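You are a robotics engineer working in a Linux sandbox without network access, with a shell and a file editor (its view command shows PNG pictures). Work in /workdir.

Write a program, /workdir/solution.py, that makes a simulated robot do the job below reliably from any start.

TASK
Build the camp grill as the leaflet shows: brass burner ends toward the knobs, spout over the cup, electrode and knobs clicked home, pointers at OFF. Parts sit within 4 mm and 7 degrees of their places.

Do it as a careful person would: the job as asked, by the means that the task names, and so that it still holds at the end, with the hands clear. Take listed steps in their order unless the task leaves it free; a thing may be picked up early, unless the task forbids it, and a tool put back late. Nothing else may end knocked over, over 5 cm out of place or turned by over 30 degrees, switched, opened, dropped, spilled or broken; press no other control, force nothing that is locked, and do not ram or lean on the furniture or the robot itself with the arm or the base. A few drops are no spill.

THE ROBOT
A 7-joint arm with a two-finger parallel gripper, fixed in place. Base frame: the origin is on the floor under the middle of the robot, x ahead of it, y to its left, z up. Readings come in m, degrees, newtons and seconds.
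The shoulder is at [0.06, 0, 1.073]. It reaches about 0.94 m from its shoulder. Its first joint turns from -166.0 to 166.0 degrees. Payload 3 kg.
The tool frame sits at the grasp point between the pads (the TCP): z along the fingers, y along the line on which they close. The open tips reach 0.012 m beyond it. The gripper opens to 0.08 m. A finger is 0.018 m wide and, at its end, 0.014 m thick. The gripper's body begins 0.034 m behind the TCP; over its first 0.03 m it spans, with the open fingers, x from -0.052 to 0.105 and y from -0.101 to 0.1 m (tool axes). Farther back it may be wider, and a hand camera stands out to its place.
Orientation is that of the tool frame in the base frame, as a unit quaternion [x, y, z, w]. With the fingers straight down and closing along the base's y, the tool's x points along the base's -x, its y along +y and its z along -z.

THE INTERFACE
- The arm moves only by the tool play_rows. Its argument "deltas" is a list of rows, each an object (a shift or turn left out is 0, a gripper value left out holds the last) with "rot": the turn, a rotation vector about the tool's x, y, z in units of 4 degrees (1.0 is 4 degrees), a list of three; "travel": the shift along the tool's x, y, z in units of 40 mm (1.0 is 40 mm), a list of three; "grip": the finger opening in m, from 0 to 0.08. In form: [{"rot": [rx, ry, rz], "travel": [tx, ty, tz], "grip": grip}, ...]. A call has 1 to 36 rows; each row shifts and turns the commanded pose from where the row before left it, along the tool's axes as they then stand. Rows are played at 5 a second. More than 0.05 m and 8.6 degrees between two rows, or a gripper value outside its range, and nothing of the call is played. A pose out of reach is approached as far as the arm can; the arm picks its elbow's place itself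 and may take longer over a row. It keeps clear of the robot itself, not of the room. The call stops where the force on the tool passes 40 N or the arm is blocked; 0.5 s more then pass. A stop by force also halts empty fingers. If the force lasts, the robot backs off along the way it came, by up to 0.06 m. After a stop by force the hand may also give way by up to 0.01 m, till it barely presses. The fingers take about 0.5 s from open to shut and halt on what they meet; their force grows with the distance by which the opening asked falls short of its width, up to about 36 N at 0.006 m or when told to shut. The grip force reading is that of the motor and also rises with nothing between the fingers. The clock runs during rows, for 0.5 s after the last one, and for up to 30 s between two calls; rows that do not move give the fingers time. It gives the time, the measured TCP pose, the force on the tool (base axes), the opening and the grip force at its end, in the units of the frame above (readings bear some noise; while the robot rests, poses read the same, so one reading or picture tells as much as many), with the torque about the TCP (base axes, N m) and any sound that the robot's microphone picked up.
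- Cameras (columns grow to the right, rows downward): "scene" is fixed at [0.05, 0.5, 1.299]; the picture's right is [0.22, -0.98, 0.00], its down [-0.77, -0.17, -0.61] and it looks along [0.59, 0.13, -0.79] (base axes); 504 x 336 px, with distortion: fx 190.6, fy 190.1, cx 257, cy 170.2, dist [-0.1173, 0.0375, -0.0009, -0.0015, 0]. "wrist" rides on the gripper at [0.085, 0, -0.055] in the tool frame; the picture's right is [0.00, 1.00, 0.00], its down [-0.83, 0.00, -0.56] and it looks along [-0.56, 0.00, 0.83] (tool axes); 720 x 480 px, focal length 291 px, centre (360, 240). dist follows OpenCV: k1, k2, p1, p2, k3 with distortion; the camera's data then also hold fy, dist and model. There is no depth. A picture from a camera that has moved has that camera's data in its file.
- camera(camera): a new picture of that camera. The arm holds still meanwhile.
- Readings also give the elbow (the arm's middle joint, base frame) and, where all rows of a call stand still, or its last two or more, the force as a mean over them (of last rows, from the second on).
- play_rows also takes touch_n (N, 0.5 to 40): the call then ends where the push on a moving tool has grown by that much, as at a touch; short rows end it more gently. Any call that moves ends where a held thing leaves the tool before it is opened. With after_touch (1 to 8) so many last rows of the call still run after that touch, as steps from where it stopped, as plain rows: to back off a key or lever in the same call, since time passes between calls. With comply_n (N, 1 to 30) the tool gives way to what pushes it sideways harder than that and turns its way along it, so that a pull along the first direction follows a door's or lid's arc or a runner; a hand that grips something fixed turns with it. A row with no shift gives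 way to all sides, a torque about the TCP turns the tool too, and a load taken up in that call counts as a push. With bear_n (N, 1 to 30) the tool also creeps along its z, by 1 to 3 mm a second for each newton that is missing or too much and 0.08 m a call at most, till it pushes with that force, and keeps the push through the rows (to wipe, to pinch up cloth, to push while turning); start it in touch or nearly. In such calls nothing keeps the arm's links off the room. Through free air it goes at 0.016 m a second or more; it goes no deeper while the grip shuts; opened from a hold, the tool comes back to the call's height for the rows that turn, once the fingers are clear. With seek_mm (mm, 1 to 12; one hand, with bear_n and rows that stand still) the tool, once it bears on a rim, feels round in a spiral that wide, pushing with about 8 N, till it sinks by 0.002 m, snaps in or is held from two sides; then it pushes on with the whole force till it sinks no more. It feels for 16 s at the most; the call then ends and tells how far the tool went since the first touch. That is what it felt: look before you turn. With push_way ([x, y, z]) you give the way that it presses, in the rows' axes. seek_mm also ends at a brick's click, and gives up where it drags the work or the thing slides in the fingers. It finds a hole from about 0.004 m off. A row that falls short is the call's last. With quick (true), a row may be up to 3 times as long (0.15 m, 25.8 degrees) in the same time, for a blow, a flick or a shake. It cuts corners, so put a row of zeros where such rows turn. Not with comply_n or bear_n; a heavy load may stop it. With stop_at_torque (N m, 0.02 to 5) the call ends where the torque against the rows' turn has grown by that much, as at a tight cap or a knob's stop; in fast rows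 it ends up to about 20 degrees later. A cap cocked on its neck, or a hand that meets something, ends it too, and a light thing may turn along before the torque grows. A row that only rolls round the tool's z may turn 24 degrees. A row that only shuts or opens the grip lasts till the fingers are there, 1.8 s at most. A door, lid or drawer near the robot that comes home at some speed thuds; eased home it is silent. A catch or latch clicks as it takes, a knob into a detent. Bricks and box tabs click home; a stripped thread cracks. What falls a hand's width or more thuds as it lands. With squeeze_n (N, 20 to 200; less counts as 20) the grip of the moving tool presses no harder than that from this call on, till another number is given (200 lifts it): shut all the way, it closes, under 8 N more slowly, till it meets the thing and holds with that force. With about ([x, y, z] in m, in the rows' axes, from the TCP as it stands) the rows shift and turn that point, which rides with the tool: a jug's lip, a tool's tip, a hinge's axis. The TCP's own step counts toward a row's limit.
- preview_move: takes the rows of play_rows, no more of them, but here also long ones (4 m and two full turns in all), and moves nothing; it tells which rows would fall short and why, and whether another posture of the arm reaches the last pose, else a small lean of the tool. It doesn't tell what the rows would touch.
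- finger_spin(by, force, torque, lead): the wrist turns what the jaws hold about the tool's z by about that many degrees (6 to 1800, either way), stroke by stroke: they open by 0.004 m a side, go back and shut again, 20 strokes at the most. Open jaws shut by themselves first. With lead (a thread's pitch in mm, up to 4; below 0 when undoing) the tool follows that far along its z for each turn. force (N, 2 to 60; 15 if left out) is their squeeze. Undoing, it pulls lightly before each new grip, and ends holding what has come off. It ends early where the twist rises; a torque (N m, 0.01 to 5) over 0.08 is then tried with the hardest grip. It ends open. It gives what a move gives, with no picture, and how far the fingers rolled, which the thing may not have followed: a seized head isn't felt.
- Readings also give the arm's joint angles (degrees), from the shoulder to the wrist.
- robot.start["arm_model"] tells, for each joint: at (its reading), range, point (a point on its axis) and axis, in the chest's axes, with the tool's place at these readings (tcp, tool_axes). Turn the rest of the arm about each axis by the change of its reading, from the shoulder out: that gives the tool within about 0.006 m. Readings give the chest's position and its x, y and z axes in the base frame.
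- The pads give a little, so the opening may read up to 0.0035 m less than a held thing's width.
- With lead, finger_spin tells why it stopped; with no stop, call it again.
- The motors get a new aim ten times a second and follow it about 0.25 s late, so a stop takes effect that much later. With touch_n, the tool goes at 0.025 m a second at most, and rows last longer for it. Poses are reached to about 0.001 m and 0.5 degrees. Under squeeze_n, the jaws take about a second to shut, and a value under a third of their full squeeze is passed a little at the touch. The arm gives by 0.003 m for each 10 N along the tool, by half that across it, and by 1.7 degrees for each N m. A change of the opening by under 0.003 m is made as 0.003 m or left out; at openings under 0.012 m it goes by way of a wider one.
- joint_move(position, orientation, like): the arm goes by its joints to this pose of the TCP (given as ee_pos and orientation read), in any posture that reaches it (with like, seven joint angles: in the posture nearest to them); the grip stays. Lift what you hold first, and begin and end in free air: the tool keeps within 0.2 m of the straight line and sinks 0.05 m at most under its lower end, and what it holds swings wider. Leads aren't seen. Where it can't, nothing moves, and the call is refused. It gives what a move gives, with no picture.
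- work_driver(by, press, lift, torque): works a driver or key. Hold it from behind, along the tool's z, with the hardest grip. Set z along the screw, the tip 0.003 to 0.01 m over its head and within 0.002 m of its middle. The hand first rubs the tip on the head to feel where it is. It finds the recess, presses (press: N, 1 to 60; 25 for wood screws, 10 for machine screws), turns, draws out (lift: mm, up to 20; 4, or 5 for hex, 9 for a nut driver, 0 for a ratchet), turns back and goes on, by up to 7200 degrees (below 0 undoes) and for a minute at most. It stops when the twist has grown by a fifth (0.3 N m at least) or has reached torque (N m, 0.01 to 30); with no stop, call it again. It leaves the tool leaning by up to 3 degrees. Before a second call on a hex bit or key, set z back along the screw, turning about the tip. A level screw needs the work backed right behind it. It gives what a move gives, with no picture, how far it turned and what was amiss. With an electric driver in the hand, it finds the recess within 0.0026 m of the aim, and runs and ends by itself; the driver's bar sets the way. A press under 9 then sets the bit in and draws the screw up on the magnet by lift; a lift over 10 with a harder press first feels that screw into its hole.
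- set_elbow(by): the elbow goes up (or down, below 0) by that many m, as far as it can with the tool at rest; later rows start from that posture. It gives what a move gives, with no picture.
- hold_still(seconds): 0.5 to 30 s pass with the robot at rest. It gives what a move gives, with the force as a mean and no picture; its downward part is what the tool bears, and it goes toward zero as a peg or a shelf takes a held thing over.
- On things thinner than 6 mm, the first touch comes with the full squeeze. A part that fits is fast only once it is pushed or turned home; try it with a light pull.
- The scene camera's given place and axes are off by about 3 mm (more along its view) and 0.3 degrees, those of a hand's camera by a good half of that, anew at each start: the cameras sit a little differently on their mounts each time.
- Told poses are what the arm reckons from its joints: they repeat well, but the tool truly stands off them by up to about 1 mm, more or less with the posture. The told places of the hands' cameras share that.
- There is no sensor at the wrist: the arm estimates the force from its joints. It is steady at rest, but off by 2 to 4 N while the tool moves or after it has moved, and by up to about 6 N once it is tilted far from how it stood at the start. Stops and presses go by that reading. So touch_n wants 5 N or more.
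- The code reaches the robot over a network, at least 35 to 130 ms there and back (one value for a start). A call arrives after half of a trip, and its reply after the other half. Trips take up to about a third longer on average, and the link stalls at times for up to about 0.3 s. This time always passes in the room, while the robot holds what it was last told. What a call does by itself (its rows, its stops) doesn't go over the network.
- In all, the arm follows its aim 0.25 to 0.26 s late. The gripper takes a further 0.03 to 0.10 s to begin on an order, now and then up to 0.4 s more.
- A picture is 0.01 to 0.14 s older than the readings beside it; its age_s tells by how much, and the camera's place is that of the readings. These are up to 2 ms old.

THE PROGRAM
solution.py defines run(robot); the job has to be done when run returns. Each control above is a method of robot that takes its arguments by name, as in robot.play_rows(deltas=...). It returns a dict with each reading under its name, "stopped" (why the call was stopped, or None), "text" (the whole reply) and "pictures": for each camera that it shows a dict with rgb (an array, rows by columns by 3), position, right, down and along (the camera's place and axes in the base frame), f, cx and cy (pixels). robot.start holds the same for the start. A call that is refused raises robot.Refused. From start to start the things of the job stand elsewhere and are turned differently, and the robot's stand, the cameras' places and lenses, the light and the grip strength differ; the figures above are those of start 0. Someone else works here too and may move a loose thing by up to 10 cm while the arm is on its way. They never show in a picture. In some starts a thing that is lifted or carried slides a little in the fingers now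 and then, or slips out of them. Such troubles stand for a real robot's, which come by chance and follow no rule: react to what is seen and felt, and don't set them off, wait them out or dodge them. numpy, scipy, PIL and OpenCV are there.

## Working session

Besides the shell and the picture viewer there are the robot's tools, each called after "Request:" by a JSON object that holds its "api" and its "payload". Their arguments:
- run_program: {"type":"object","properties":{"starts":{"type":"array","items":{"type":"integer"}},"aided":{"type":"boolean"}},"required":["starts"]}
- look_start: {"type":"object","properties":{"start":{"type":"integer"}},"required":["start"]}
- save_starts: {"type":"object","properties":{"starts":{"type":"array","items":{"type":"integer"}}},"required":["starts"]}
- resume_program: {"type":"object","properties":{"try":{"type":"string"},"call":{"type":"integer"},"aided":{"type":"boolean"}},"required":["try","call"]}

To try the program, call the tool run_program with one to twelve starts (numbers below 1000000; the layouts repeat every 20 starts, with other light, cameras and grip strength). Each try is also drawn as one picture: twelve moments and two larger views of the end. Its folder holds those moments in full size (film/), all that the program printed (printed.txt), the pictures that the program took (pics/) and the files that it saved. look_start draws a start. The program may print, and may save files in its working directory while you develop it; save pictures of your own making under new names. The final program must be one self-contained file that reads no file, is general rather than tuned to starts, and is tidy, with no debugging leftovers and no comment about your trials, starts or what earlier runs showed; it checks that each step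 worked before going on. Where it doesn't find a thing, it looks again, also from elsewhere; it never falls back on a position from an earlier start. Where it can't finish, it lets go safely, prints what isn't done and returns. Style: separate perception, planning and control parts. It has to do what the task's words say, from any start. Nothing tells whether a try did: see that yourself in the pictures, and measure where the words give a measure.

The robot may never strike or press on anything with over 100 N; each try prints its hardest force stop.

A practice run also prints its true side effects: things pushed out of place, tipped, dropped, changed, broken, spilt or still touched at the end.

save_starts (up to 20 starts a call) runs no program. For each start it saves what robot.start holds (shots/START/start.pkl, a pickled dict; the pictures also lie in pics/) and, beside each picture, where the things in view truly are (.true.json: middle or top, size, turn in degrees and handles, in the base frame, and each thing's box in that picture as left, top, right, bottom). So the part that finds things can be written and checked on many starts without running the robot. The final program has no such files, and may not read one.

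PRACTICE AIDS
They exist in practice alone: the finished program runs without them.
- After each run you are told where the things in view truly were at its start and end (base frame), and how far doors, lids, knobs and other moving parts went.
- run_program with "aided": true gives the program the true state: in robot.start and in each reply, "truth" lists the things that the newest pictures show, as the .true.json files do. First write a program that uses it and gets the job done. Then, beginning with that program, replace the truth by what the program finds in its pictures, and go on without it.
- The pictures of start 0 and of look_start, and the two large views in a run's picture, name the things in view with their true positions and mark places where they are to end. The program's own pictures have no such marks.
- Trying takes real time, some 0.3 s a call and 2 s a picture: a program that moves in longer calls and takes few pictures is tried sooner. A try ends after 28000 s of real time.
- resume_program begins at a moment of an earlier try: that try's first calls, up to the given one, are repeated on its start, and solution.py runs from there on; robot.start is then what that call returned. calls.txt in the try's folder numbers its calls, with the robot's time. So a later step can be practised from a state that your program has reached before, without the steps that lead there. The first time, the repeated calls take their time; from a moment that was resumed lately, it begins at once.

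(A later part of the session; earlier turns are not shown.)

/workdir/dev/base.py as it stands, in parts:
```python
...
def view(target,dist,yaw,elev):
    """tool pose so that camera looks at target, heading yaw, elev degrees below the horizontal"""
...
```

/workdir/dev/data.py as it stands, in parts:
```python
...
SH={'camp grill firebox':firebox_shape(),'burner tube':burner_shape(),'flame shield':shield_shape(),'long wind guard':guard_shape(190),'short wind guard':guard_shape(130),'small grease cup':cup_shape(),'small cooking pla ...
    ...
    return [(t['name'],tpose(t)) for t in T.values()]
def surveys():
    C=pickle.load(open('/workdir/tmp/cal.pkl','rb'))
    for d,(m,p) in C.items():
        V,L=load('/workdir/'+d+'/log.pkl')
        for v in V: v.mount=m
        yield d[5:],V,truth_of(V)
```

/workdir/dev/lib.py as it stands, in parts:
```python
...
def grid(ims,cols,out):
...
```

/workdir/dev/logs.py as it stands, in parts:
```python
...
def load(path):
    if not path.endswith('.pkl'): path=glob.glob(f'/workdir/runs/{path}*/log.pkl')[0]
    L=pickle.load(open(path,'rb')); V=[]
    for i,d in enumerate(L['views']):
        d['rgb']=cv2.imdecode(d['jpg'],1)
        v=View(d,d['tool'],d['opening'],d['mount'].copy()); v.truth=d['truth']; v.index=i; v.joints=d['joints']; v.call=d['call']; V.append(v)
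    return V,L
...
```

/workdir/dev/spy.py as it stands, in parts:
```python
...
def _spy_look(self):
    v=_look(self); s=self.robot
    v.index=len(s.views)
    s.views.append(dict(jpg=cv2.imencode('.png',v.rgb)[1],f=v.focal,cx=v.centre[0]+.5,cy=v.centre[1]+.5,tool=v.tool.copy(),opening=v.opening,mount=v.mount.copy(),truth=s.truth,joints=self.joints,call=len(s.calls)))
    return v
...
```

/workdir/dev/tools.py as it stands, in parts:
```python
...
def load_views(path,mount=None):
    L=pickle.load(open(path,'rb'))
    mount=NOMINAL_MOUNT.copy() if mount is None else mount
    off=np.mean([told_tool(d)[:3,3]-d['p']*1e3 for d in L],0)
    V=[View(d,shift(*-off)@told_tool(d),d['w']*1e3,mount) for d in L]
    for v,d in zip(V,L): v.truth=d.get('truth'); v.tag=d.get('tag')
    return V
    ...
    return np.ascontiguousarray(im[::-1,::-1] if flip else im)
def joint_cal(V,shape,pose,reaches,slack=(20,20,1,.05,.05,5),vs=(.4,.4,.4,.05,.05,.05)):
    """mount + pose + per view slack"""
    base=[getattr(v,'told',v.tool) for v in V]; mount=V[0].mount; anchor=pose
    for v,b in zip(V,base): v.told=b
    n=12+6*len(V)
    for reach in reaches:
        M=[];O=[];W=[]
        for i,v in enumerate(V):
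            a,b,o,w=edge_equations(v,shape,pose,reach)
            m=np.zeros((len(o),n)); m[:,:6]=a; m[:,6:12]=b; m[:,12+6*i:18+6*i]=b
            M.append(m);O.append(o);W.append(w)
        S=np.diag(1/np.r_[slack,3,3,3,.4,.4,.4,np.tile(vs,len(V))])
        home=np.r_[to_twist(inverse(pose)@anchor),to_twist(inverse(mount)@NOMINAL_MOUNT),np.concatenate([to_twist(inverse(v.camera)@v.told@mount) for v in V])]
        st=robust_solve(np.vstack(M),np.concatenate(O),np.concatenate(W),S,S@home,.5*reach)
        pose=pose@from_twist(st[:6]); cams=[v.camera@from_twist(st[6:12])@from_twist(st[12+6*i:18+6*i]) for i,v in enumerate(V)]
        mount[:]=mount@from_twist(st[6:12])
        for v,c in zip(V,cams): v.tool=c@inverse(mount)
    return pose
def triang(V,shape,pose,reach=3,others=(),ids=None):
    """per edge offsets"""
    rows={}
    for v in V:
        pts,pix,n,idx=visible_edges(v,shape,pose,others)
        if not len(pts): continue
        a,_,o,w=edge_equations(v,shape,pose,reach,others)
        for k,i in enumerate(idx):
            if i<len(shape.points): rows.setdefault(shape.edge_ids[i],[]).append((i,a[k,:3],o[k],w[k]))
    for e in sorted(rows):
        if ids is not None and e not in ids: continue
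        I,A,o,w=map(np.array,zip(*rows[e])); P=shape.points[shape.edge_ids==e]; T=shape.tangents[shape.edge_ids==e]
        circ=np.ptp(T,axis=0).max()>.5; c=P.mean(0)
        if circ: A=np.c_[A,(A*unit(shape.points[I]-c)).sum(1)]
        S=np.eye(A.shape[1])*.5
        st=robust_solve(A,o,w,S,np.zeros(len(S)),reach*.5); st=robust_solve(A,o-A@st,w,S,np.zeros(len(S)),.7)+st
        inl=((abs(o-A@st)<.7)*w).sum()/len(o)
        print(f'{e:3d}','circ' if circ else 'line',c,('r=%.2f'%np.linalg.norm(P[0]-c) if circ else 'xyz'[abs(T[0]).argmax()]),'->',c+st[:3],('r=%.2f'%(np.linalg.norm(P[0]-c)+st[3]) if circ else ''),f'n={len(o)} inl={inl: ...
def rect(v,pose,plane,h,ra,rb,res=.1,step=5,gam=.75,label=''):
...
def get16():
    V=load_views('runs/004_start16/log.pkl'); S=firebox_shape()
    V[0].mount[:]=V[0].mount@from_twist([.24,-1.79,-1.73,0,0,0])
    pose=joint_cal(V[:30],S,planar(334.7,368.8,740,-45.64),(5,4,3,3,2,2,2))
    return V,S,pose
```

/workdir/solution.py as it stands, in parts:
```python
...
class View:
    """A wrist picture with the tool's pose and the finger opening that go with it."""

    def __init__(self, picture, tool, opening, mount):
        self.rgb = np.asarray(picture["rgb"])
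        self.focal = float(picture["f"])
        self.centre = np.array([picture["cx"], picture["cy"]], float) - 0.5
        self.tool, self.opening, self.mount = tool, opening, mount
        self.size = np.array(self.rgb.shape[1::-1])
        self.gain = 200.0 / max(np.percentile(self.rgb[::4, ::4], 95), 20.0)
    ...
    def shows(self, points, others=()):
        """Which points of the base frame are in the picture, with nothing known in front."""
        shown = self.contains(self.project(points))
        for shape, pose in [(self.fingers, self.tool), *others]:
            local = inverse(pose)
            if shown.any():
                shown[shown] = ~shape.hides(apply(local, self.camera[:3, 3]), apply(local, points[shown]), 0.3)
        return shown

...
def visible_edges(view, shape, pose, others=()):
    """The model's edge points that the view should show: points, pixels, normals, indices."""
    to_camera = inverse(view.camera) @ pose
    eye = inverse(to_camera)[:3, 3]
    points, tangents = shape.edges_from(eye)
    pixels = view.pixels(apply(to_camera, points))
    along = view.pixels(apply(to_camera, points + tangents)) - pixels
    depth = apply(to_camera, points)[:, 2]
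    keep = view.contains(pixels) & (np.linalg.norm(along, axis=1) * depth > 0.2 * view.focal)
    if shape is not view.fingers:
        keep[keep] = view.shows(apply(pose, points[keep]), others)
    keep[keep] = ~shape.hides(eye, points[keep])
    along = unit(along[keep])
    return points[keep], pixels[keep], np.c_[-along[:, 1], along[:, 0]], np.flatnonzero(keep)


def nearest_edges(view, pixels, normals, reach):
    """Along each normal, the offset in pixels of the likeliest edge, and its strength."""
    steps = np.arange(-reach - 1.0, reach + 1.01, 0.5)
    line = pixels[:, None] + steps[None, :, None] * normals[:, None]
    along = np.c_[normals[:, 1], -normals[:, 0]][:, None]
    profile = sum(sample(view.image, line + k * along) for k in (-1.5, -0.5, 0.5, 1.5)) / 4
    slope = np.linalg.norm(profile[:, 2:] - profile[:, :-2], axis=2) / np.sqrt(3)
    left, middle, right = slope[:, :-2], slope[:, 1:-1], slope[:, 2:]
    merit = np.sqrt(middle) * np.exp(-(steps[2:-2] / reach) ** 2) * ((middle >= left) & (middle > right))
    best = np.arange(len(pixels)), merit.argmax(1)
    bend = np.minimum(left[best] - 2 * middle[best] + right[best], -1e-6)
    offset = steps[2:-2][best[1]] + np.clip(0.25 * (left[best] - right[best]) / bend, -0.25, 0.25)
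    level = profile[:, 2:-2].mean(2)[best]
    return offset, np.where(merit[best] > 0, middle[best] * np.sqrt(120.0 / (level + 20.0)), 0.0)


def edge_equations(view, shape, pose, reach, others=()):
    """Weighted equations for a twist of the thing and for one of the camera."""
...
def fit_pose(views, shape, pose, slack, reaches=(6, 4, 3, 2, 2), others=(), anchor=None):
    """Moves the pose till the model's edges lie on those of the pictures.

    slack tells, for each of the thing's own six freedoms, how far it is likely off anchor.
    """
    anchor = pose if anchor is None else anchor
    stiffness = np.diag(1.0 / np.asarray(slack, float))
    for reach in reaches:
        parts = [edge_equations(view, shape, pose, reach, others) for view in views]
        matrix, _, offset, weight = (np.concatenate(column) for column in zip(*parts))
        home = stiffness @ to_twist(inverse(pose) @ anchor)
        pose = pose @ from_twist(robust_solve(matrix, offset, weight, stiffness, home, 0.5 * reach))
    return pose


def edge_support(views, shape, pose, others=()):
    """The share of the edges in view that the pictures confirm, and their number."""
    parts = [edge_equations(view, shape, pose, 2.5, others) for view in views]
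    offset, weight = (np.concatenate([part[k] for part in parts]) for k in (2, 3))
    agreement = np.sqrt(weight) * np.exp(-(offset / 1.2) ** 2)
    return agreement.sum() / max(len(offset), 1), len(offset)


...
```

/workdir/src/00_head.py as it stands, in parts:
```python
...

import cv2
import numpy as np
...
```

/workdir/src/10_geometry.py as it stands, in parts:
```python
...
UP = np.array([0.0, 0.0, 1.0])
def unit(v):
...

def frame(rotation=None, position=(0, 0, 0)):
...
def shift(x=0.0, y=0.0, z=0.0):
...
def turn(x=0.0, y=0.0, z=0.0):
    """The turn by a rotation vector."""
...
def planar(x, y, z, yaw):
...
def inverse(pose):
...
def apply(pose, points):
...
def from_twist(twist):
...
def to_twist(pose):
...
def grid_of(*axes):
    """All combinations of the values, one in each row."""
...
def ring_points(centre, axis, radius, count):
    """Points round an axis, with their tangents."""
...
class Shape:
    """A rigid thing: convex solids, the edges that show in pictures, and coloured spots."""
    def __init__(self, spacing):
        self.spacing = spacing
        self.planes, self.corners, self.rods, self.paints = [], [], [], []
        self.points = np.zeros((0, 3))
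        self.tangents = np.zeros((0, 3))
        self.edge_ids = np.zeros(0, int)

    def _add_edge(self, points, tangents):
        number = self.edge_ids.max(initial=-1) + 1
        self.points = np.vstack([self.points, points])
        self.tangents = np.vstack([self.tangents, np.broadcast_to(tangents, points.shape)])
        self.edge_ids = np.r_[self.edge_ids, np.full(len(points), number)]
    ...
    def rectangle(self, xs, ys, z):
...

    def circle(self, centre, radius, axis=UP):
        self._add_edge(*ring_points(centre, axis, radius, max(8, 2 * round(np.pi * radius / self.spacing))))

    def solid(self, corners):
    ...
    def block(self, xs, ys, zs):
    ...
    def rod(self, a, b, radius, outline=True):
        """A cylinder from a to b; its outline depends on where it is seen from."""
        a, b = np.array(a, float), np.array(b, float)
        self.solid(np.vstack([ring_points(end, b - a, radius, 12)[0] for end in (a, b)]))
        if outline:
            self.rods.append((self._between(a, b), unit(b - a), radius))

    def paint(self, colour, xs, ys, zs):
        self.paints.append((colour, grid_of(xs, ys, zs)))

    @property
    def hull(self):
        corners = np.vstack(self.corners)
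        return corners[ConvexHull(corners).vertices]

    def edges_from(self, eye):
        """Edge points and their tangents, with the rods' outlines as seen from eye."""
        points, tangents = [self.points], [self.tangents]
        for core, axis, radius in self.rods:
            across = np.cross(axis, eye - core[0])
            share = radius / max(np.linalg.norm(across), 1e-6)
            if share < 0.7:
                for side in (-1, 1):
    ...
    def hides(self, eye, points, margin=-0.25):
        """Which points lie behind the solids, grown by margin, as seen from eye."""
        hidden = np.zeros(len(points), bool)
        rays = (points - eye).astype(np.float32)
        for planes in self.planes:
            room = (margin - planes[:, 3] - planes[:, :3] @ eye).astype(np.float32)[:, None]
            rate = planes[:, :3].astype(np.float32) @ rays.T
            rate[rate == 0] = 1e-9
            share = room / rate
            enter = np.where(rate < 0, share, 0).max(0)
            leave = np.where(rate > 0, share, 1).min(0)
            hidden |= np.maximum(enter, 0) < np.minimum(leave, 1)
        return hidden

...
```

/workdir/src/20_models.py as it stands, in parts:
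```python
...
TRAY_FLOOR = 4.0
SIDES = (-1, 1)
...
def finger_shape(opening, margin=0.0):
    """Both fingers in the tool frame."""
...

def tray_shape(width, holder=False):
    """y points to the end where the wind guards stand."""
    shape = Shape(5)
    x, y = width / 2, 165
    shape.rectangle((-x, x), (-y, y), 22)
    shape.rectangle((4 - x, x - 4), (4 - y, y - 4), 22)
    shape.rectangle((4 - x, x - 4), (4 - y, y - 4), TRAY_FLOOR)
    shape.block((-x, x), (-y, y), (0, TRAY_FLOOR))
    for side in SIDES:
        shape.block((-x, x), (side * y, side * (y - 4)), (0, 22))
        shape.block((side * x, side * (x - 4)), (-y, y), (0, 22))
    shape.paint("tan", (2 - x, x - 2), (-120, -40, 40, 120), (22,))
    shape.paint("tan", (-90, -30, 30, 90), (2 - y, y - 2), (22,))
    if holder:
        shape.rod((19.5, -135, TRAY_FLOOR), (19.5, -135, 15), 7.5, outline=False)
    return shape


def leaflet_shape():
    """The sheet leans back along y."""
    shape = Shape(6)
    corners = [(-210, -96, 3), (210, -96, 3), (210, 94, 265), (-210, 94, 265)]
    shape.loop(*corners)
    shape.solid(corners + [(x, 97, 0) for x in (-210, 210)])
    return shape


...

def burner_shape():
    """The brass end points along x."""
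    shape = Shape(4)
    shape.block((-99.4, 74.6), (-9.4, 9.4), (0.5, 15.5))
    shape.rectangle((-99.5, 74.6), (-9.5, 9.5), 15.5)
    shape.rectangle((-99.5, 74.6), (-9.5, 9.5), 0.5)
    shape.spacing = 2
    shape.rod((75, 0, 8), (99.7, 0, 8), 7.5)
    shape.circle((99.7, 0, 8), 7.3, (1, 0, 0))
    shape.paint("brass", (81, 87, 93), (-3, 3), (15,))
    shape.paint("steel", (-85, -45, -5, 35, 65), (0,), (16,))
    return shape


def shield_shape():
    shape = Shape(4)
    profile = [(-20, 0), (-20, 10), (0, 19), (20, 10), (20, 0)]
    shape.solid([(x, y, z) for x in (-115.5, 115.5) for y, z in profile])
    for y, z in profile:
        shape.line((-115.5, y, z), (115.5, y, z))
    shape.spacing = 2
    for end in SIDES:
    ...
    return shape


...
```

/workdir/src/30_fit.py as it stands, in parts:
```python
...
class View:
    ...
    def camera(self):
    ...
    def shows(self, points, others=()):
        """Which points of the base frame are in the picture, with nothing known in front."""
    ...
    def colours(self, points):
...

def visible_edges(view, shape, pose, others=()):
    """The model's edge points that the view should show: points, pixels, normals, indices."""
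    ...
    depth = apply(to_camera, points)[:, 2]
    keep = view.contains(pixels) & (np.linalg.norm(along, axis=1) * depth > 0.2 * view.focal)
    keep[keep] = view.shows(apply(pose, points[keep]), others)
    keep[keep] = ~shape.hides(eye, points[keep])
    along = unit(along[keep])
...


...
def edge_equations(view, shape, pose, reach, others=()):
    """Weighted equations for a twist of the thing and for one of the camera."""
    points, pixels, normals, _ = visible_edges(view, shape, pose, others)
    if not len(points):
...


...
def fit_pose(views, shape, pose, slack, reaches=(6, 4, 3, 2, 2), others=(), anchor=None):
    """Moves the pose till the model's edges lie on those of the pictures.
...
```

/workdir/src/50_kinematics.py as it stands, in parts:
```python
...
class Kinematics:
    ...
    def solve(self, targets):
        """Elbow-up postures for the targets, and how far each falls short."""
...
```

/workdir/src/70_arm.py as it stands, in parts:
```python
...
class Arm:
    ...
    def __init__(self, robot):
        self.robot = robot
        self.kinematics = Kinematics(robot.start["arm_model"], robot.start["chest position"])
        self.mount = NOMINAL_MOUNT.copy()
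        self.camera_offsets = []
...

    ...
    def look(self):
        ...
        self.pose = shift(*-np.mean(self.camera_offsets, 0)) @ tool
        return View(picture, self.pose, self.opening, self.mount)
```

View /workdir/tmp/a.png

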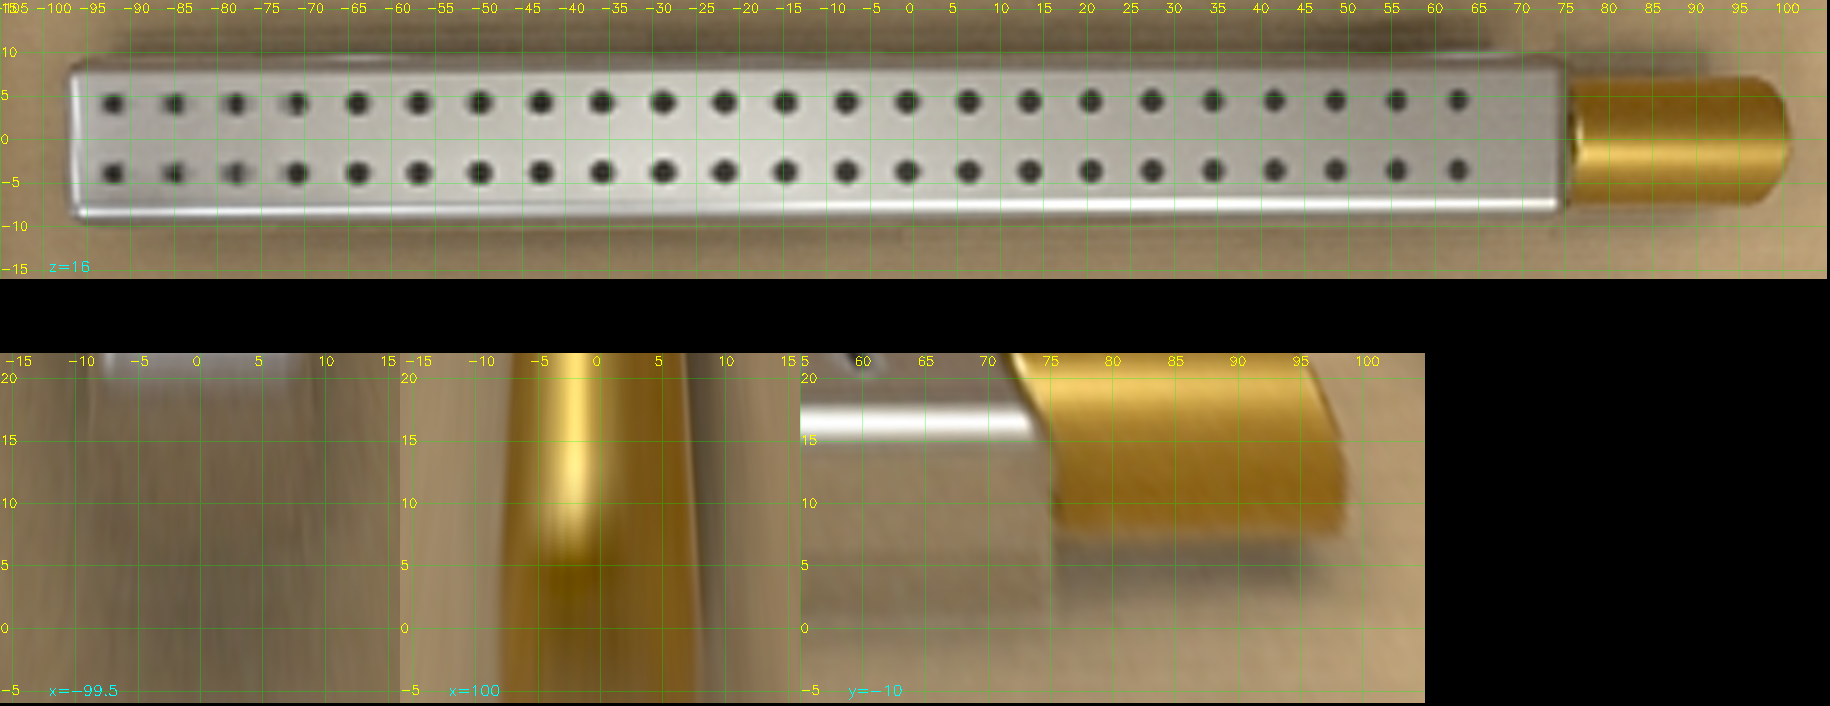

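```bash
cd /workdir; python3 - <<'E'
s=open('src/20_models.py').read()
a=s.index('def tray_shape'); b=s.index('def leaflet_shape')
s=s[:a]+'''def tray_shape(width, holder=False):
    """y points to the end where the wind guards stand."""
    shape = Shape(5)
    x, y = width / 2, 165
    shape.rectangle((-x, x), (-y, y), 14)
    shape.rectangle((3 - x, x - 3), (3 - y, y - 3), 14)
    shape.rectangle((3 - x, x - 3), (3 - y, y - 3), TRAY_FLOOR)
    shape.block((-x, x), (-y, y), (0, TRAY_FLOOR))
    for side in SIDES:
        shape.block((-x, x), (side * y, side * (y - 3)), (0, 14))
        shape.block((side * x, side * (x - 3)), (-y, y), (0, 14))
    shape.paint("tan", (3 - x, x - 3), (-140, -70, 0, 70, 140), (14,))
    shape.paint("tan", (-90, -30, 30, 90), (3 - y, y - 3), (14,))
    if holder:
        shape.rod((19.5, -135, TRAY_FLOOR), (19.5, -135, 15), 7.5, outline=False)
    return shape


'''+s[b:]
a=s.index('def burner_shape'); b=s.index('def shield_shape')
s=s[:a]+'''def burner_shape():
    """The brass end points along x."""
    shape = Shape(4)
    shape.solid([(x + end * inset, side * (10 - inset), z) for x, end in ((-100, 1), (74.8, -1)) for side in SIDES
                 for inset, z in ((0, 0), (0, 13.5), (2, 16))])
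    shape.rectangle((-98.8, 74), (-8.8, 8.8), 15.2)
    shape.spacing = 2
    shape.rod((75, 0, 8), (99.7, 0, 8), 7.4)
    shape.circle((99.7, 0, 8), 7.3, (1, 0, 0))
    for x, y in grid_of(61.8 - 14.04 * np.arange(12), (-4, 4)):
        shape.circle((x, y, 16), 1.3, fine=True)
    shape.paint("brass", (81, 87, 93), (-3, 3), (15,))
    shape.paint("steel", (-85, -45, -5, 35, 65), (0,), (16,))
    return shape


'''+s[b:]
s=s.replace('(-210, -96, 3), (210, -96, 3), (210, 94, 265), (-210, 94, 265)]','(-210, -96, 3), (210, -96, 3), (210, 92, 265), (-210, 92, 265)]')
open('src/20_models.py','w').write(s)
s=open('src/10_geometry.py').read()
s=s.replace('''        self.edge_ids = np.zeros(0, int)

    def _add_edge(self, points, tangents):
''','''        self.edge_ids = np.zeros(0, int)
        self.fine = np.zeros(0, bool)

    def _add_edge(self, points, tangents, fine=False):
        self.fine = np.r_[self.fine, np.full(len(points), fine)]
''')
s=s.replace('''    def circle(self, centre, radius, axis=UP):
        self._add_edge(*ring_points(centre, axis, radius, max(8, 2 * round(np.pi * radius / self.spacing))))
''','''    def circle(self, centre, radius, axis=UP, fine=False):
        """A fine one counts only from close by, once the pose is nearly right."""
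        self._add_edge(*ring_points(centre, axis, radius, max(8, 2 * round(np.pi * radius / self.spacing))), fine)
''')
open('src/10_geometry.py','w').write(s)
s=open('src/30_fit.py').read()
s=s.replace("def visible_edges(view, shape, pose, others=()):","def visible_edges(view, shape, pose, others=(), reach=2):")
s=s.replace('''> 0.2 * view.focal)
''','''> 0.2 * view.focal)
    keep[:len(shape.fine)] &= ~shape.fine | (reach * depth[:len(shape.fine)] < 1.6 * view.focal)
''')
s=s.replace("points, pixels, normals, _ = visible_edges(view, shape, pose, others)","points, pixels, normals, _ = visible_edges(view, shape, pose, others, reach)")
open('src/30_fit.py','w').write(s)
E
sed -i 's/pts,pix,n,idx=visible_edges(v,shape,pose,others)/pts,pix,n,idx=visible_edges(v,shape,pose,others,reach)/' dev/tools.py
cat > tmp/t3.py <<'E'
import sys; sys.path.insert(0,'dev')
from data import *
ST={}
def white_of(V):
    g=grid_of(np.arange(-200,950,15),np.arange(-200,950,15),[740]); r=np.hypot(g[:,0]-60,g[:,1]); az=np.degrees(np.arctan2(g[:,1],g[:,0]-60))
    g=g[(r>400)&(r<750)&(az>5)&(az<85)]
    c=np.vstack([v.colours(g[v.shows(g)])/v.gain for v in V]); l=c.min(1)
    lo,hi=np.percentile(l,[65,90]); return np.median(c[(l>=lo)&(l<=hi)],0)
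for d,V,T in surveys():
    w=white_of(V[:6]); print(d[-7:],w,end=';')
    for n,p in T:
        oth=[(SH[m],q) for m,q in T if q is not p]
        q=fit_pose(V[:6],SH[n],p,(2,2,.1,.05,.05,1),(3,2),others=oth)
        for col,pts in SH[n].paints:
            for v in V:
                eye=apply(inverse(q),v.camera[:3,3]); P=apply(q,pts[~SH[n].hides(eye,pts,-.6)]) 
                if not len(P): continue
                P=P[v.shows(P,oth)]
                if len(P):
                    c=np.log((v.colours(P)/v.gain+4)/(w+4)); ST.setdefault((col,n),[]).append(np.c_[c[:,0]-c[:,1],c[:,1]-c[:,2],c[:,1]])
print()
for k in sorted(ST):
    a=np.vstack(ST[k]); print(f'{k[0]:7s}{k[1][-12:]:13s}',len(a),*[np.percentile(a[:,i],[3,20,50,80,97]) for i in range(3)])
E
python3 tmp/t3.py
```

```text
start20 [151.16 138.27 121.7 ];start23 [155.39 133.15 113.78];start24 [144.5  133.83 121.77];start27 [127.79 119.64 111.99];start12 [142.42 121.1  100.68];start13 [166.12 159.2  147.74];start15 [116.54  99.02  83.27];start17 [192.91 175.16 158.61];start18 [153.32 133.74 115.64];_start2 [150.73 144.99 136.92];_start6 [130.51 112.39  95.37];_start9 [188.39 160.54 137.44];
brass  burner tube   325 [0.17 0.27 0.33 0.39 0.46] [0.73 0.93 1.17 1.44 1.66] [-1.15 -0.9  -0.65 -0.33  0.1 ]
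dark   rill firebox  477 [-0.04  0.01  0.03  0.07  0.12] [-0.09 -0.06 -0.03  0.01  0.07] [-1.46 -1.34 -1.18 -0.93 -0.26]
dark   p grill knob  576 [-0.17 -0.06 -0.03  0.02  0.1 ] [-0.17 -0.1  -0.06 -0.02  0.07] [-1.83 -1.45 -1.1  -0.84 -0.41]
dark   flame shield  2065 [-0.1  -0.06 -0.01  0.03  0.1 ] [-0.16 -0.12 -0.09 -0.04  0.07] [-1.72 -1.49 -1.3  -1.06 -0.81]
dark   ooking plate  678 [-0.09 -0.03 -0.01  0.01  0.04] [-0.11 -0.08 -0.05 -0.02  0.01] [-1.43 -1.18 -0.99 -0.83 -0.65]
orange p grill knob  183 [0.09 0.29 0.34 0.37 0.4 ] [0.04 0.52 0.69 0.84 1.  ] [-0.33 -0.16 -0.01  0.11  0.39]
red    rill firebox  1274 [0.39 0.63 0.75 0.86 0.96] [-0.08 -0.03  0.01  0.05  0.11] [-1.31 -1.1  -0.93 -0.76 -0.47]
steel  burner tube   491 [-0.07 -0.    0.05  0.09  0.13] [-0.06 -0.01  0.05  0.11  0.16] [-0.67 -0.47 -0.21  0.14  0.53]
steel  l grease cup  306 [-0.07 -0.04 -0.02  0.01  0.04] [-0.08 -0.05 -0.03 -0.01  0.02] [-0.9  -0.68 -0.38 -0.01  0.58]
tan    burner tray   591 [0.13 0.17 0.19 0.21 0.26] [0.24 0.3  0.33 0.36 0.44] [-0.86 -0.66 -0.44 -0.24 -0.05]
tan    l plate tray  531 [0.1  0.15 0.17 0.19 0.23] [0.17 0.26 0.29 0.32 0.39] [-1.01 -0.68 -0.45 -0.25 -0.07]
white  rk electrode  1270 [-0.1  -0.03  0.05  0.12  0.17] [-0.08 -0.01  0.08  0.19  0.28] [-0.83 -0.52 -0.15  0.28  0.55]
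```

```bash
cd /workdir; cat > src/30_fit.py <<'E'
# ----------------------------------------------------------------------------
# Perception: fitting the models to pictures
# ----------------------------------------------------------------------------

NOMINAL_MOUNT = frame(unit([[0, 1, 0], [-0.827, 0, -0.5623], [-0.5623, 0, 0.827]]).T, (85, 0, -55))

# Bounds of log(red / green), log(green / blue) and log(green), with the table as white.
COLOURS = {
    "dark": ((-0.15, -0.20, -4.00), (0.10, 0.08, -0.70)),
    "steel": ((-0.10, -0.12, -0.70), (0.10, 0.14, 1.00)),
    "white": ((-0.10, -0.10, -0.40), (0.12, 0.20, 1.00)),
    "red": ((0.50, -0.20, -2.00), (1.20, 0.15, -0.30)),
    "tan": ((0.12, 0.23, -1.00), (0.26, 0.42, 0.00)),
    "brass": ((0.18, 0.75, -1.30), (0.50, 2.20, 0.40)),
    "orange": ((0.25, 0.50, -0.45), (0.50, 1.20, 0.70)),
}
COLOUR_BLUR = (0.05, 0.08, 0.2)


class Lens:
    """What is learnt about the wrist camera in a run: its place on the tool and its white."""

    def __init__(self):
        self.mount = NOMINAL_MOUNT
        self.white = np.full(3, 150.0)

    def likeness(self, rgb, colour):
        """How well raw pixel values match a named colour, from 0 to 1."""
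        level = np.log((rgb + 4) / (self.white + 4)).astype(np.float32)
        features = (level[..., 0] - level[..., 1], level[..., 1] - level[..., 2], level[..., 1])
        excess = sum((np.maximum(np.maximum(low - value, value - high), 0) / blur) ** 2
                     for value, low, high, blur in zip(features, *COLOURS[colour], COLOUR_BLUR))
        return np.exp(-0.5 * excess)


class View:
    """A wrist picture with the tool's pose and the finger opening that go with it."""

    def __init__(self, picture, tool, opening, lens):
        self.rgb = np.asarray(picture["rgb"])
        self.focal = float(picture["f"])
        self.centre = np.array([picture["cx"], picture["cy"]], float) - 0.5
        self.tool, self.opening, self.lens = tool, opening, lens
        self.size = np.array(self.rgb.shape[1::-1])
        self.gain = 200.0 / max(np.percentile(self.rgb[::4, ::4], 95), 20.0)
        self.image = cv2.GaussianBlur(self.rgb.astype(np.float32) * np.float32(self.gain), (0, 0), 0.6)
        self.fingers = finger_shape(opening, 1.2)

    @property
    def camera(self):
        return self.tool @ self.lens.mount

    def pixels(self, in_camera):
        return in_camera[..., :2] / np.maximum(in_camera[..., 2:], 1.0) * self.focal + self.centre

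    def project(self, points):
        return self.pixels(apply(inverse(self.camera), points))

    def contains(self, pixels, border=4):
        return ((pixels > border) & (pixels < self.size - (border + 1, border + 14))).all(-1)

    def shows(self, points, others=()):
        """Which points of the base frame are in the picture, with nothing known in front."""
        shown = self.contains(self.project(points))
        for shape, pose in [(self.fingers, self.tool), *others]:
            if shown.any():
                local = inverse(pose)
                shown[shown] = ~shape.hides(apply(local, self.camera[:3, 3]), apply(local, points[shown]), 0.3)
        return shown

    def colours(self, points):
        return sample(self.image, self.project(points)[None])[0] / self.gain


def sample(image, pixels):
    return cv2.remap(image, np.ascontiguousarray(pixels, np.float32), None, cv2.INTER_LINEAR,
                     borderMode=cv2.BORDER_REPLICATE)


def visible_edges(view, shape, pose, others=(), reach=2):
    """The model's edge points that the view should show: points, pixels, normals, indices."""
    to_camera = inverse(view.camera) @ pose
    eye = inverse(to_camera)[:3, 3]
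    points, tangents = shape.edges_from(eye)
    pixels = view.pixels(apply(to_camera, points))
    along = view.pixels(apply(to_camera, points + tangents)) - pixels
    depth = apply(to_camera, points)[:, 2]
    keep = view.contains(pixels) & (np.linalg.norm(along, axis=1) * depth > 0.2 * view.focal)
    keep[:len(shape.fine)] &= ~shape.fine | (reach * depth[:len(shape.fine)] < 1.6 * view.focal)
    keep[keep] = view.shows(apply(pose, points[keep]), others)
    keep[keep] = ~shape.hides(eye, points[keep])
    along = unit(along[keep])
    return points[keep], pixels[keep], np.c_[-along[:, 1], along[:, 0]], np.flatnonzero(keep)


def nearest_edges(view, pixels, normals, reach):
    """Along each normal, the offset in pixels of the likeliest edge, and its strength."""
    steps = np.arange(-reach - 1.0, reach + 1.01, 0.5)
    line = pixels[:, None] + steps[None, :, None] * normals[:, None]
    along = np.c_[normals[:, 1], -normals[:, 0]][:, None]
    profile = sum(sample(view.image, line + k * along) for k in (-1.5, -0.5, 0.5, 1.5)) / 4
    slope = np.linalg.norm(profile[:, 2:] - profile[:, :-2], axis=2) / np.sqrt(3)
    left, middle, right = slope[:, :-2], slope[:, 1:-1], slope[:, 2:]
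    merit = np.sqrt(middle) * np.exp(-(steps[2:-2] / reach) ** 2) * ((middle >= left) & (middle > right))
    best = np.arange(len(pixels)), merit.argmax(1)
    bend = np.minimum(left[best] - 2 * middle[best] + right[best], -1e-6)
    offset = steps[2:-2][best[1]] + np.clip(0.25 * (left[best] - right[best]) / bend, -0.25, 0.25)
    level = profile[:, 2:-2].mean(2)[best]
    return offset, np.where(merit[best] > 0, middle[best] * np.sqrt(120.0 / (level + 20.0)), 0.0)


def match_edges(view, shape, pose, reach, others=()):
    """For each edge point: its place, how a shift moves it across the edge, the gap, a weight."""
    points, pixels, normals, _ = visible_edges(view, shape, pose, others, reach)
    if not len(points):
        return np.zeros((0, 3)), np.zeros((0, 3)), np.zeros(0), np.zeros(0)
    offset, strength = nearest_edges(view, pixels, normals, reach)
    seen = apply(inverse(view.camera) @ pose, points)
    slope = np.c_[normals, -(normals * seen[:, :2]).sum(1) / seen[:, 2]] * view.focal / seen[:, 2:]
    return apply(pose, points), slope @ view.camera[:3, :3].T, offset, np.clip((strength - 1.5) / 6.0, 0.0, 1.0)


def match_all(views, shape, pose, reach, others=()):
    matches = [match_edges(view, shape, pose, reach, others) for view in views]
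    return [np.concatenate(column) for column in zip(*matches)]


def by_twist(points, slope, pivot):
    """How a twist of the thing in the frame pivot moves its edge points."""
    slope = slope @ pivot[:3, :3]
    return np.c_[slope, np.radians(np.cross(apply(inverse(pivot), points), slope))]


def robust_solve(matrix, offset, weight, slack, home, scale):
    """Least squares, held toward home, that discounts edges which disagree with the rest."""
    stiffness = 1.0 / np.asarray(slack, float) ** 2
    step = np.zeros(matrix.shape[1])
    for _ in range(5):
        trust = weight / (1 + ((offset - matrix @ step) / scale) ** 2) ** 2
        normal = matrix.T @ (matrix * trust[:, None]) + np.diag(stiffness)
        step = np.linalg.solve(normal, matrix.T @ (trust * offset) + stiffness * home)
    return step


def fit_pose(views, shape, pose, slack, reaches=(6, 4, 3, 2, 2), others=(), pivot=None, anchor=None):
    """Moves the pose till the model's edges lie on those of the pictures.

    slack tells, for the six freedoms of the frame pivot, how far the thing is likely off anchor.
    """
    anchor = pose if anchor is None else anchor
    pivot = shift(*apply(anchor, shape.middle)) if pivot is None else pivot
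    for reach in reaches:
        points, slope, offset, weight = match_all(views, shape, pose, reach, others)
        home = to_twist(inverse(pivot) @ anchor @ inverse(pose) @ pivot)
        step = robust_solve(by_twist(points, slope, pivot), offset, weight, slack, home, 0.5 * reach)
        pose = pivot @ from_twist(step) @ inverse(pivot) @ pose
    return pose


def edge_support(views, shape, pose, others=()):
    """The share of the edges in view that the pictures confirm, and their number."""
    _, _, offset, weight = match_all(views, shape, pose, 2.5, others)
    agreement = np.sqrt(weight) * np.exp(-(offset / 1.2) ** 2)
    return agreement.sum() / max(len(offset), 1), len(offset)


def colour_support(views, shape, pose, others=()):
    """How well the least matching of the model's colours in view is confirmed."""
    found = {}
    for colour, points in shape.paints:
        for view in views:
            facing = points[~shape.hides(apply(inverse(pose), view.camera[:3, 3]), points, -0.8)]
            shown = apply(pose, facing)[view.shows(apply(pose, facing), others)]
            if len(shown):
                found.setdefault(colour, []).extend(view.lens.likeness(view.colours(shown), colour))
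    return min((np.mean(values) for values in found.values()), default=1.0)


def support(views, shape, pose, others=()):
    """From 0 to 1, how well the pictures bear out that the thing is at this pose."""
    share, count = edge_support(views, shape, pose, others)
    return share * min(1.0, count / 30) * min(1.0, 0.4 + colour_support(views, shape, pose, others))


def calibrate(views, shape, pose):
    """Finds the camera's place on the tool from views of a thing that stands on the table."""
    lens, anchor, count = views[0].lens, pose, len(views)
    told, cameras = [view.tool for view in views], [view.camera for view in views]
    for reach in (10, 8, 8, 6, 6, 5, 4, 3, 3, 2, 2, 2):
        play = (0.1, 0.1, 0.1, 0.02, 0.02, 0.02) if reach > 5 else (0.4, 0.4, 0.4, 0.05, 0.05, 0.05)
        slack = np.r_[20, 20, 0.3, 0.05, 0.05, 5, 3, 3, 3, 0.4, 0.4, 0.4, np.tile(play, count)]
        equations = []
        for number, view in enumerate(views):
            points, slope, offset, weight = match_edges(view, shape, pose, reach)
            by_camera = -by_twist(points, slope, view.camera)
            by_view = np.kron(np.eye(count)[number], by_camera)
            equations.append((np.c_[by_twist(points, slope, pose), by_camera, by_view], offset, weight))
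        home = [inverse(pose) @ anchor, inverse(lens.mount) @ NOMINAL_MOUNT]
        home += [inverse(camera) @ tool @ lens.mount for camera, tool in zip(cameras, told)]
        step = robust_solve(*(np.concatenate(column) for column in zip(*equations)), slack,
                            np.concatenate([to_twist(way) for way in home]), 0.5 * reach).reshape(-1, 6)
        pose, lens.mount = pose @ from_twist(step[0]), lens.mount @ from_twist(step[1])
        cameras = [camera @ from_twist(step[1]) @ from_twist(own) for camera, own in zip(cameras, step[2:])]
        for view, camera in zip(views, cameras):
            view.tool = camera @ inverse(lens.mount)
    return pose


def table_white(views, points):
    """The colour of the bare table: the light share of what is seen at these points."""
    colours = np.vstack([view.colours(points[view.shows(points)]) for view in views])
    level = colours.min(1)
    low, high = np.percentile(level, [65, 90])
    return np.median(colours[(level >= low) & (level <= high)], 0)
E
cat > src/35_search.py <<'E'
# ----------------------------------------------------------------------------
# Perception: searching a stretch of the table for a thing
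# ----------------------------------------------------------------------------

class Overview:
    """Views laid flat on level planes over a square, to try a model at all its places at once."""

    DIRECTIONS = 18

    def __init__(self, views, centre, half_width, cell):
        self.views, self.cell = views, cell
        self.count = 2 * int(half_width / cell)
        self.corner = np.array(centre[:2]) - (self.count - 1) / 2 * cell
        self.masks = [self._clear_pixels(view) for view in views]
        self.layers = {}

    @staticmethod
    def _clear_pixels(view):
        mask = np.zeros(view.rgb.shape[:2], np.float32)
        mask[3:-16, 3:-3] = 1
        for corners in view.fingers.corners:
            outline = cv2.convexHull(view.project(apply(view.tool, corners)).astype(np.int32))
            cv2.fillConvexPoly(mask, outline, 0)
        return cv2.erode(mask, np.ones((5, 5)))

    def _flat(self, view, image, height, fineness):
        """The image on the level plane, with fineness pixels to a cell."""
        size = self.cell / fineness
        origin = self.corner - (self.cell - size) / 2
        plane = inverse(view.camera)[:3] @ [[size, 0, origin[0]], [0, size, origin[1]], [0, 0, height], [0, 0, 1]]
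        lens = np.array([[view.focal, 0, view.centre[0]], [0, view.focal, view.centre[1]], [0, 0, 1]])
        flat = cv2.warpPerspective(image, lens @ plane, (self.count * fineness,) * 2,
                                   flags=cv2.INTER_LINEAR | cv2.WARP_INVERSE_MAP)
        if image.ndim == 2:
            steps = np.arange(self.count * fineness)
            flat *= plane[2, 0] * steps + plane[2, 1] * steps[:, None] + plane[2, 2] > 40
        return flat

    def _edges(self, view, height):
        """Edge strength, from 0 to 1, as a vector at twice the edge's angle."""
        flat = np.sqrt(self._flat(view, view.image, height, 2) + 10)
        dx, dy = (cv2.Sobel(flat, cv2.CV_32F, *order, scale=0.125) for order in ((1, 0), (0, 1)))
        xx, yy, xy = (cv2.transform(a * b, np.ones((1, 3))) for a, b in ((dx, dx), (dy, dy), (dx, dy)))
        vector = np.dstack([yy - xx, -2 * xy]) / (xx + yy + 0.15)[..., None]
        return cv2.resize(cv2.GaussianBlur(vector, (0, 0), 1.0), (self.count,) * 2, interpolation=cv2.INTER_AREA)

    def layer(self, colour, height):
        """Maps of a colour, or of edges in each direction where colour is None, over all views."""
        if (colour, height) not in self.layers:
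            total, weights = 0.0, 0.02
            for view, mask in zip(self.views, self.masks):
                weight = self._flat(view, mask, height, 1)[..., None]
                if not weight.any():
                    continue
                if colour is None:
                    found = self._edges(view, height)
                else:
                    found = view.lens.likeness(self._flat(view, view.image, height, 1) / view.gain, colour)[..., None]
                total, weights = total + weight * found, weights + weight
            mean = total / weights + np.zeros((self.count, self.count, 1 if colour else 2))
            if colour is None:
                angle = 2 * np.pi * np.arange(self.DIRECTIONS) / self.DIRECTIONS
                mean = mean @ [np.cos(angle), np.sin(angle)]
            self.layers[colour, height] = np.ascontiguousarray(mean.transpose(2, 0, 1), np.float32)
        return self.layers[colour, height]

    def _probes(self, shape, rest):
        """What a thing at rest shows from above: (colour, point, edge angle, weight)."""
        eye = apply(inverse(rest), (0, 0, 1e4))
        points, tangents = shape.edges_from(eye)
        tangents = tangents @ rest[:3, :3].T
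        keep = (np.abs(tangents[:, 2]) < 0.5) & ~shape.hides(eye, points)
        keep[:len(shape.fine)] &= ~shape.fine
        chosen = np.flatnonzero(keep)[::keep.sum() // 120 + 1]
        probes = [(None, apply(rest, points[k]), np.arctan2(tangents[k, 1], tangents[k, 0]), 2 / len(chosen))
                  for k in chosen]
        spots = {}
        for colour, points in shape.paints:
            for point in points[~shape.hides(eye, points, -0.8)]:
                spots.setdefault(colour, []).append(apply(rest, point))
        return probes + [(colour, point, 0.0, 1 / len(points) / len(spots))
                         for colour, points in spots.items() for point in points]

    def likely_poses(self, shape, rest, span, number):
        """The best few poses of a thing that lies as in rest, turned by up to span."""
        probes = self._probes(shape, rest)
        points = np.array([probe[1] for probe in probes])
        heights = [int(4 * round(z / 4)) for z in points[:, 2]]
        radius = np.linalg.norm(points[:, :2], axis=1).max() / self.cell
        count = self.count
        best, best_yaw = np.full((count, count), -1.0, np.float32), np.zeros((count, count))
        for yaw in np.linspace(0, span, int(np.radians(span) * radius / 1.5) + 4, endpoint=False):
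            score = np.zeros((count, count), np.float32)
            cells = np.round(apply(turn(z=yaw), points)[:, :2] / self.cell).astype(int)
            for (colour, _, angle, weight), (dx, dy), height in zip(probes, cells, heights):
                maps = self.layer(colour, height)
                found = maps[round((angle + np.radians(yaw)) / np.pi * len(maps)) % len(maps)]
                target = score[max(0, -dy):count - max(0, dy), max(0, -dx):count - max(0, dx)]
                target += np.float32(weight) * found[max(0, dy):count + min(0, dy), max(0, dx):count + min(0, dx)]
            best_yaw[score > best] = yaw
            best = np.maximum(best, score)
        rows, columns = np.nonzero(best >= cv2.dilate(best, np.ones((7, 7))))
        order = np.argsort(-best[rows, columns])[:number]
        return [planar(*(self.corner + self.cell * np.array([x, y])), 0, best_yaw[y, x]) @ rest
                for y, x in zip(rows[order], columns[order])]
E
python3 - <<'E'
s=open('/workdir/src/10_geometry.py').read()
s=s.replace('''    @property
    def hull(self):
        corners = np.vstack(self.corners)
        return corners[ConvexHull(corners).vertices]
''','''    @cached_property
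    def hull(self):
        corners = np.vstack(self.corners)
        return corners[ConvexHull(corners).vertices]

    @cached_property
    def middle(self):
        return (self.hull.min(0) + self.hull.max(0)) / 2
''')
s=s.replace('''        hidden = np.zeros(len(points), bool)
        rays = (points - eye).astype(np.float32)
''','''        hidden = np.zeros(len(points), bool)
        rays = (points - eye).astype(np.float32)
        spans = np.maximum(np.linalg.norm(rays, axis=1), 1e-6)
        nearest = np.clip(rays @ (self.middle - eye) / spans ** 2, 0, 1)[:, None] * rays + eye - self.middle
        if not (np.linalg.norm(nearest, axis=1) < np.linalg.norm(self.hull - self.middle, axis=1).max() + 1).any():
            return hidden
''')
open('/workdir/src/10_geometry.py','w').write(s)
s=open('/workdir/src/00_head.py').read()
s=s.replace('import cv2','from functools import cached_property\n\nimport cv2')
open('/workdir/src/00_head.py','w').write(s)
s=open('/workdir/src/70_arm.py').read()
s=s.replace('self.mount = NOMINAL_MOUNT.copy()','self.lens = Lens()').replace('self.opening, self.mount)','self.opening, self.lens)')
open('/workdir/src/70_arm.py','w').write(s)
s=open('/workdir/dev/spy.py').read()
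s=s.replace('mount=v.mount.copy()','mount=v.lens.mount.copy(),white=v.lens.white.copy()')
open('/workdir/dev/spy.py','w').write(s)
s=open('/workdir/dev/logs.py').read()
s=s.replace("V=[]\n","V=[]; lens=Lens(); lens.mount=L['views'][-1]['mount']; lens.white=L['views'][-1].get('white',lens.white)\n").replace("d['mount'].copy())","lens)")
open('/workdir/dev/logs.py','w').write(s)
s=open('/workdir/dev/data.py').read()
s=s.replace("        for v in V: v.mount=m\n","""        g=grid_of(np.arange(-200,950,15),np.arange(-200,950,15),[740]); r=np.hypot(g[:,0]-60,g[:,1]); az=np.degrees(np.arctan2(g[:,1],g[:,0]-60))
        V[0].lens.white=table_white(V[:6],g[(r>400)&(r<750)&(az>5)&(az<85)])
        if cal: V[0].lens.mount=m
""").replace("def surveys():","def surveys(cal=True):")
open('/workdir/dev/data.py','w').write(s)
s=open('/workdir/dev/tools.py').read()
s=s.replace("    mount=NOMINAL_MOUNT.copy() if mount is None else mount\n","    mount=Lens()\n")
a=s.index('def joint_cal'); b=s.index('def triang'); s=s[:a]+s[b:]
s=s.replace("a,_,o,w=edge_equations(v,shape,pose,reach,others)","_,a,o,w=match_edges(v,shape,pose,reach,others); a=a@pose[:3,:3]")
s=s.replace("S=np.eye(A.shape[1])*.5","S=np.ones(A.shape[1])*2")
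s=s.replace("    V[0].mount[:]=V[0].mount@from_twist([.24,-1.79,-1.73,0,0,0])\n","").replace("joint_cal(V[:30],S,planar(334.7,368.8,740,-45.64),(5,4,3,3,2,2,2))","calibrate(V[:30],S,planar(334.7,368.8,740,-45.64))")
open('/workdir/dev/tools.py','w').write(s)
E
cat > tmp/t4.py <<'E'
import sys; sys.path.insert(0,'dev')
from data import *
ims=[]
for d,V,T in list(surveys())[:3]:
    p=[p for n,p in T if 'leaflet' in n][0]; S=SH['camp grill leaflet']
    q=fit_pose(V,S,p,(3,3,.1,.05,.05,1)); a=np.degrees(np.arctan2(262,188))
    ims.append(tools.rect(V[2],q@shift(0,-96,3)@turn(x=a),'z',0,(-220,220),(-10,230),res=.7,step=20))
grid(ims,3,'tmp/a.png')
E
python3 tmp/t4.py
```

```text
(no output)
```

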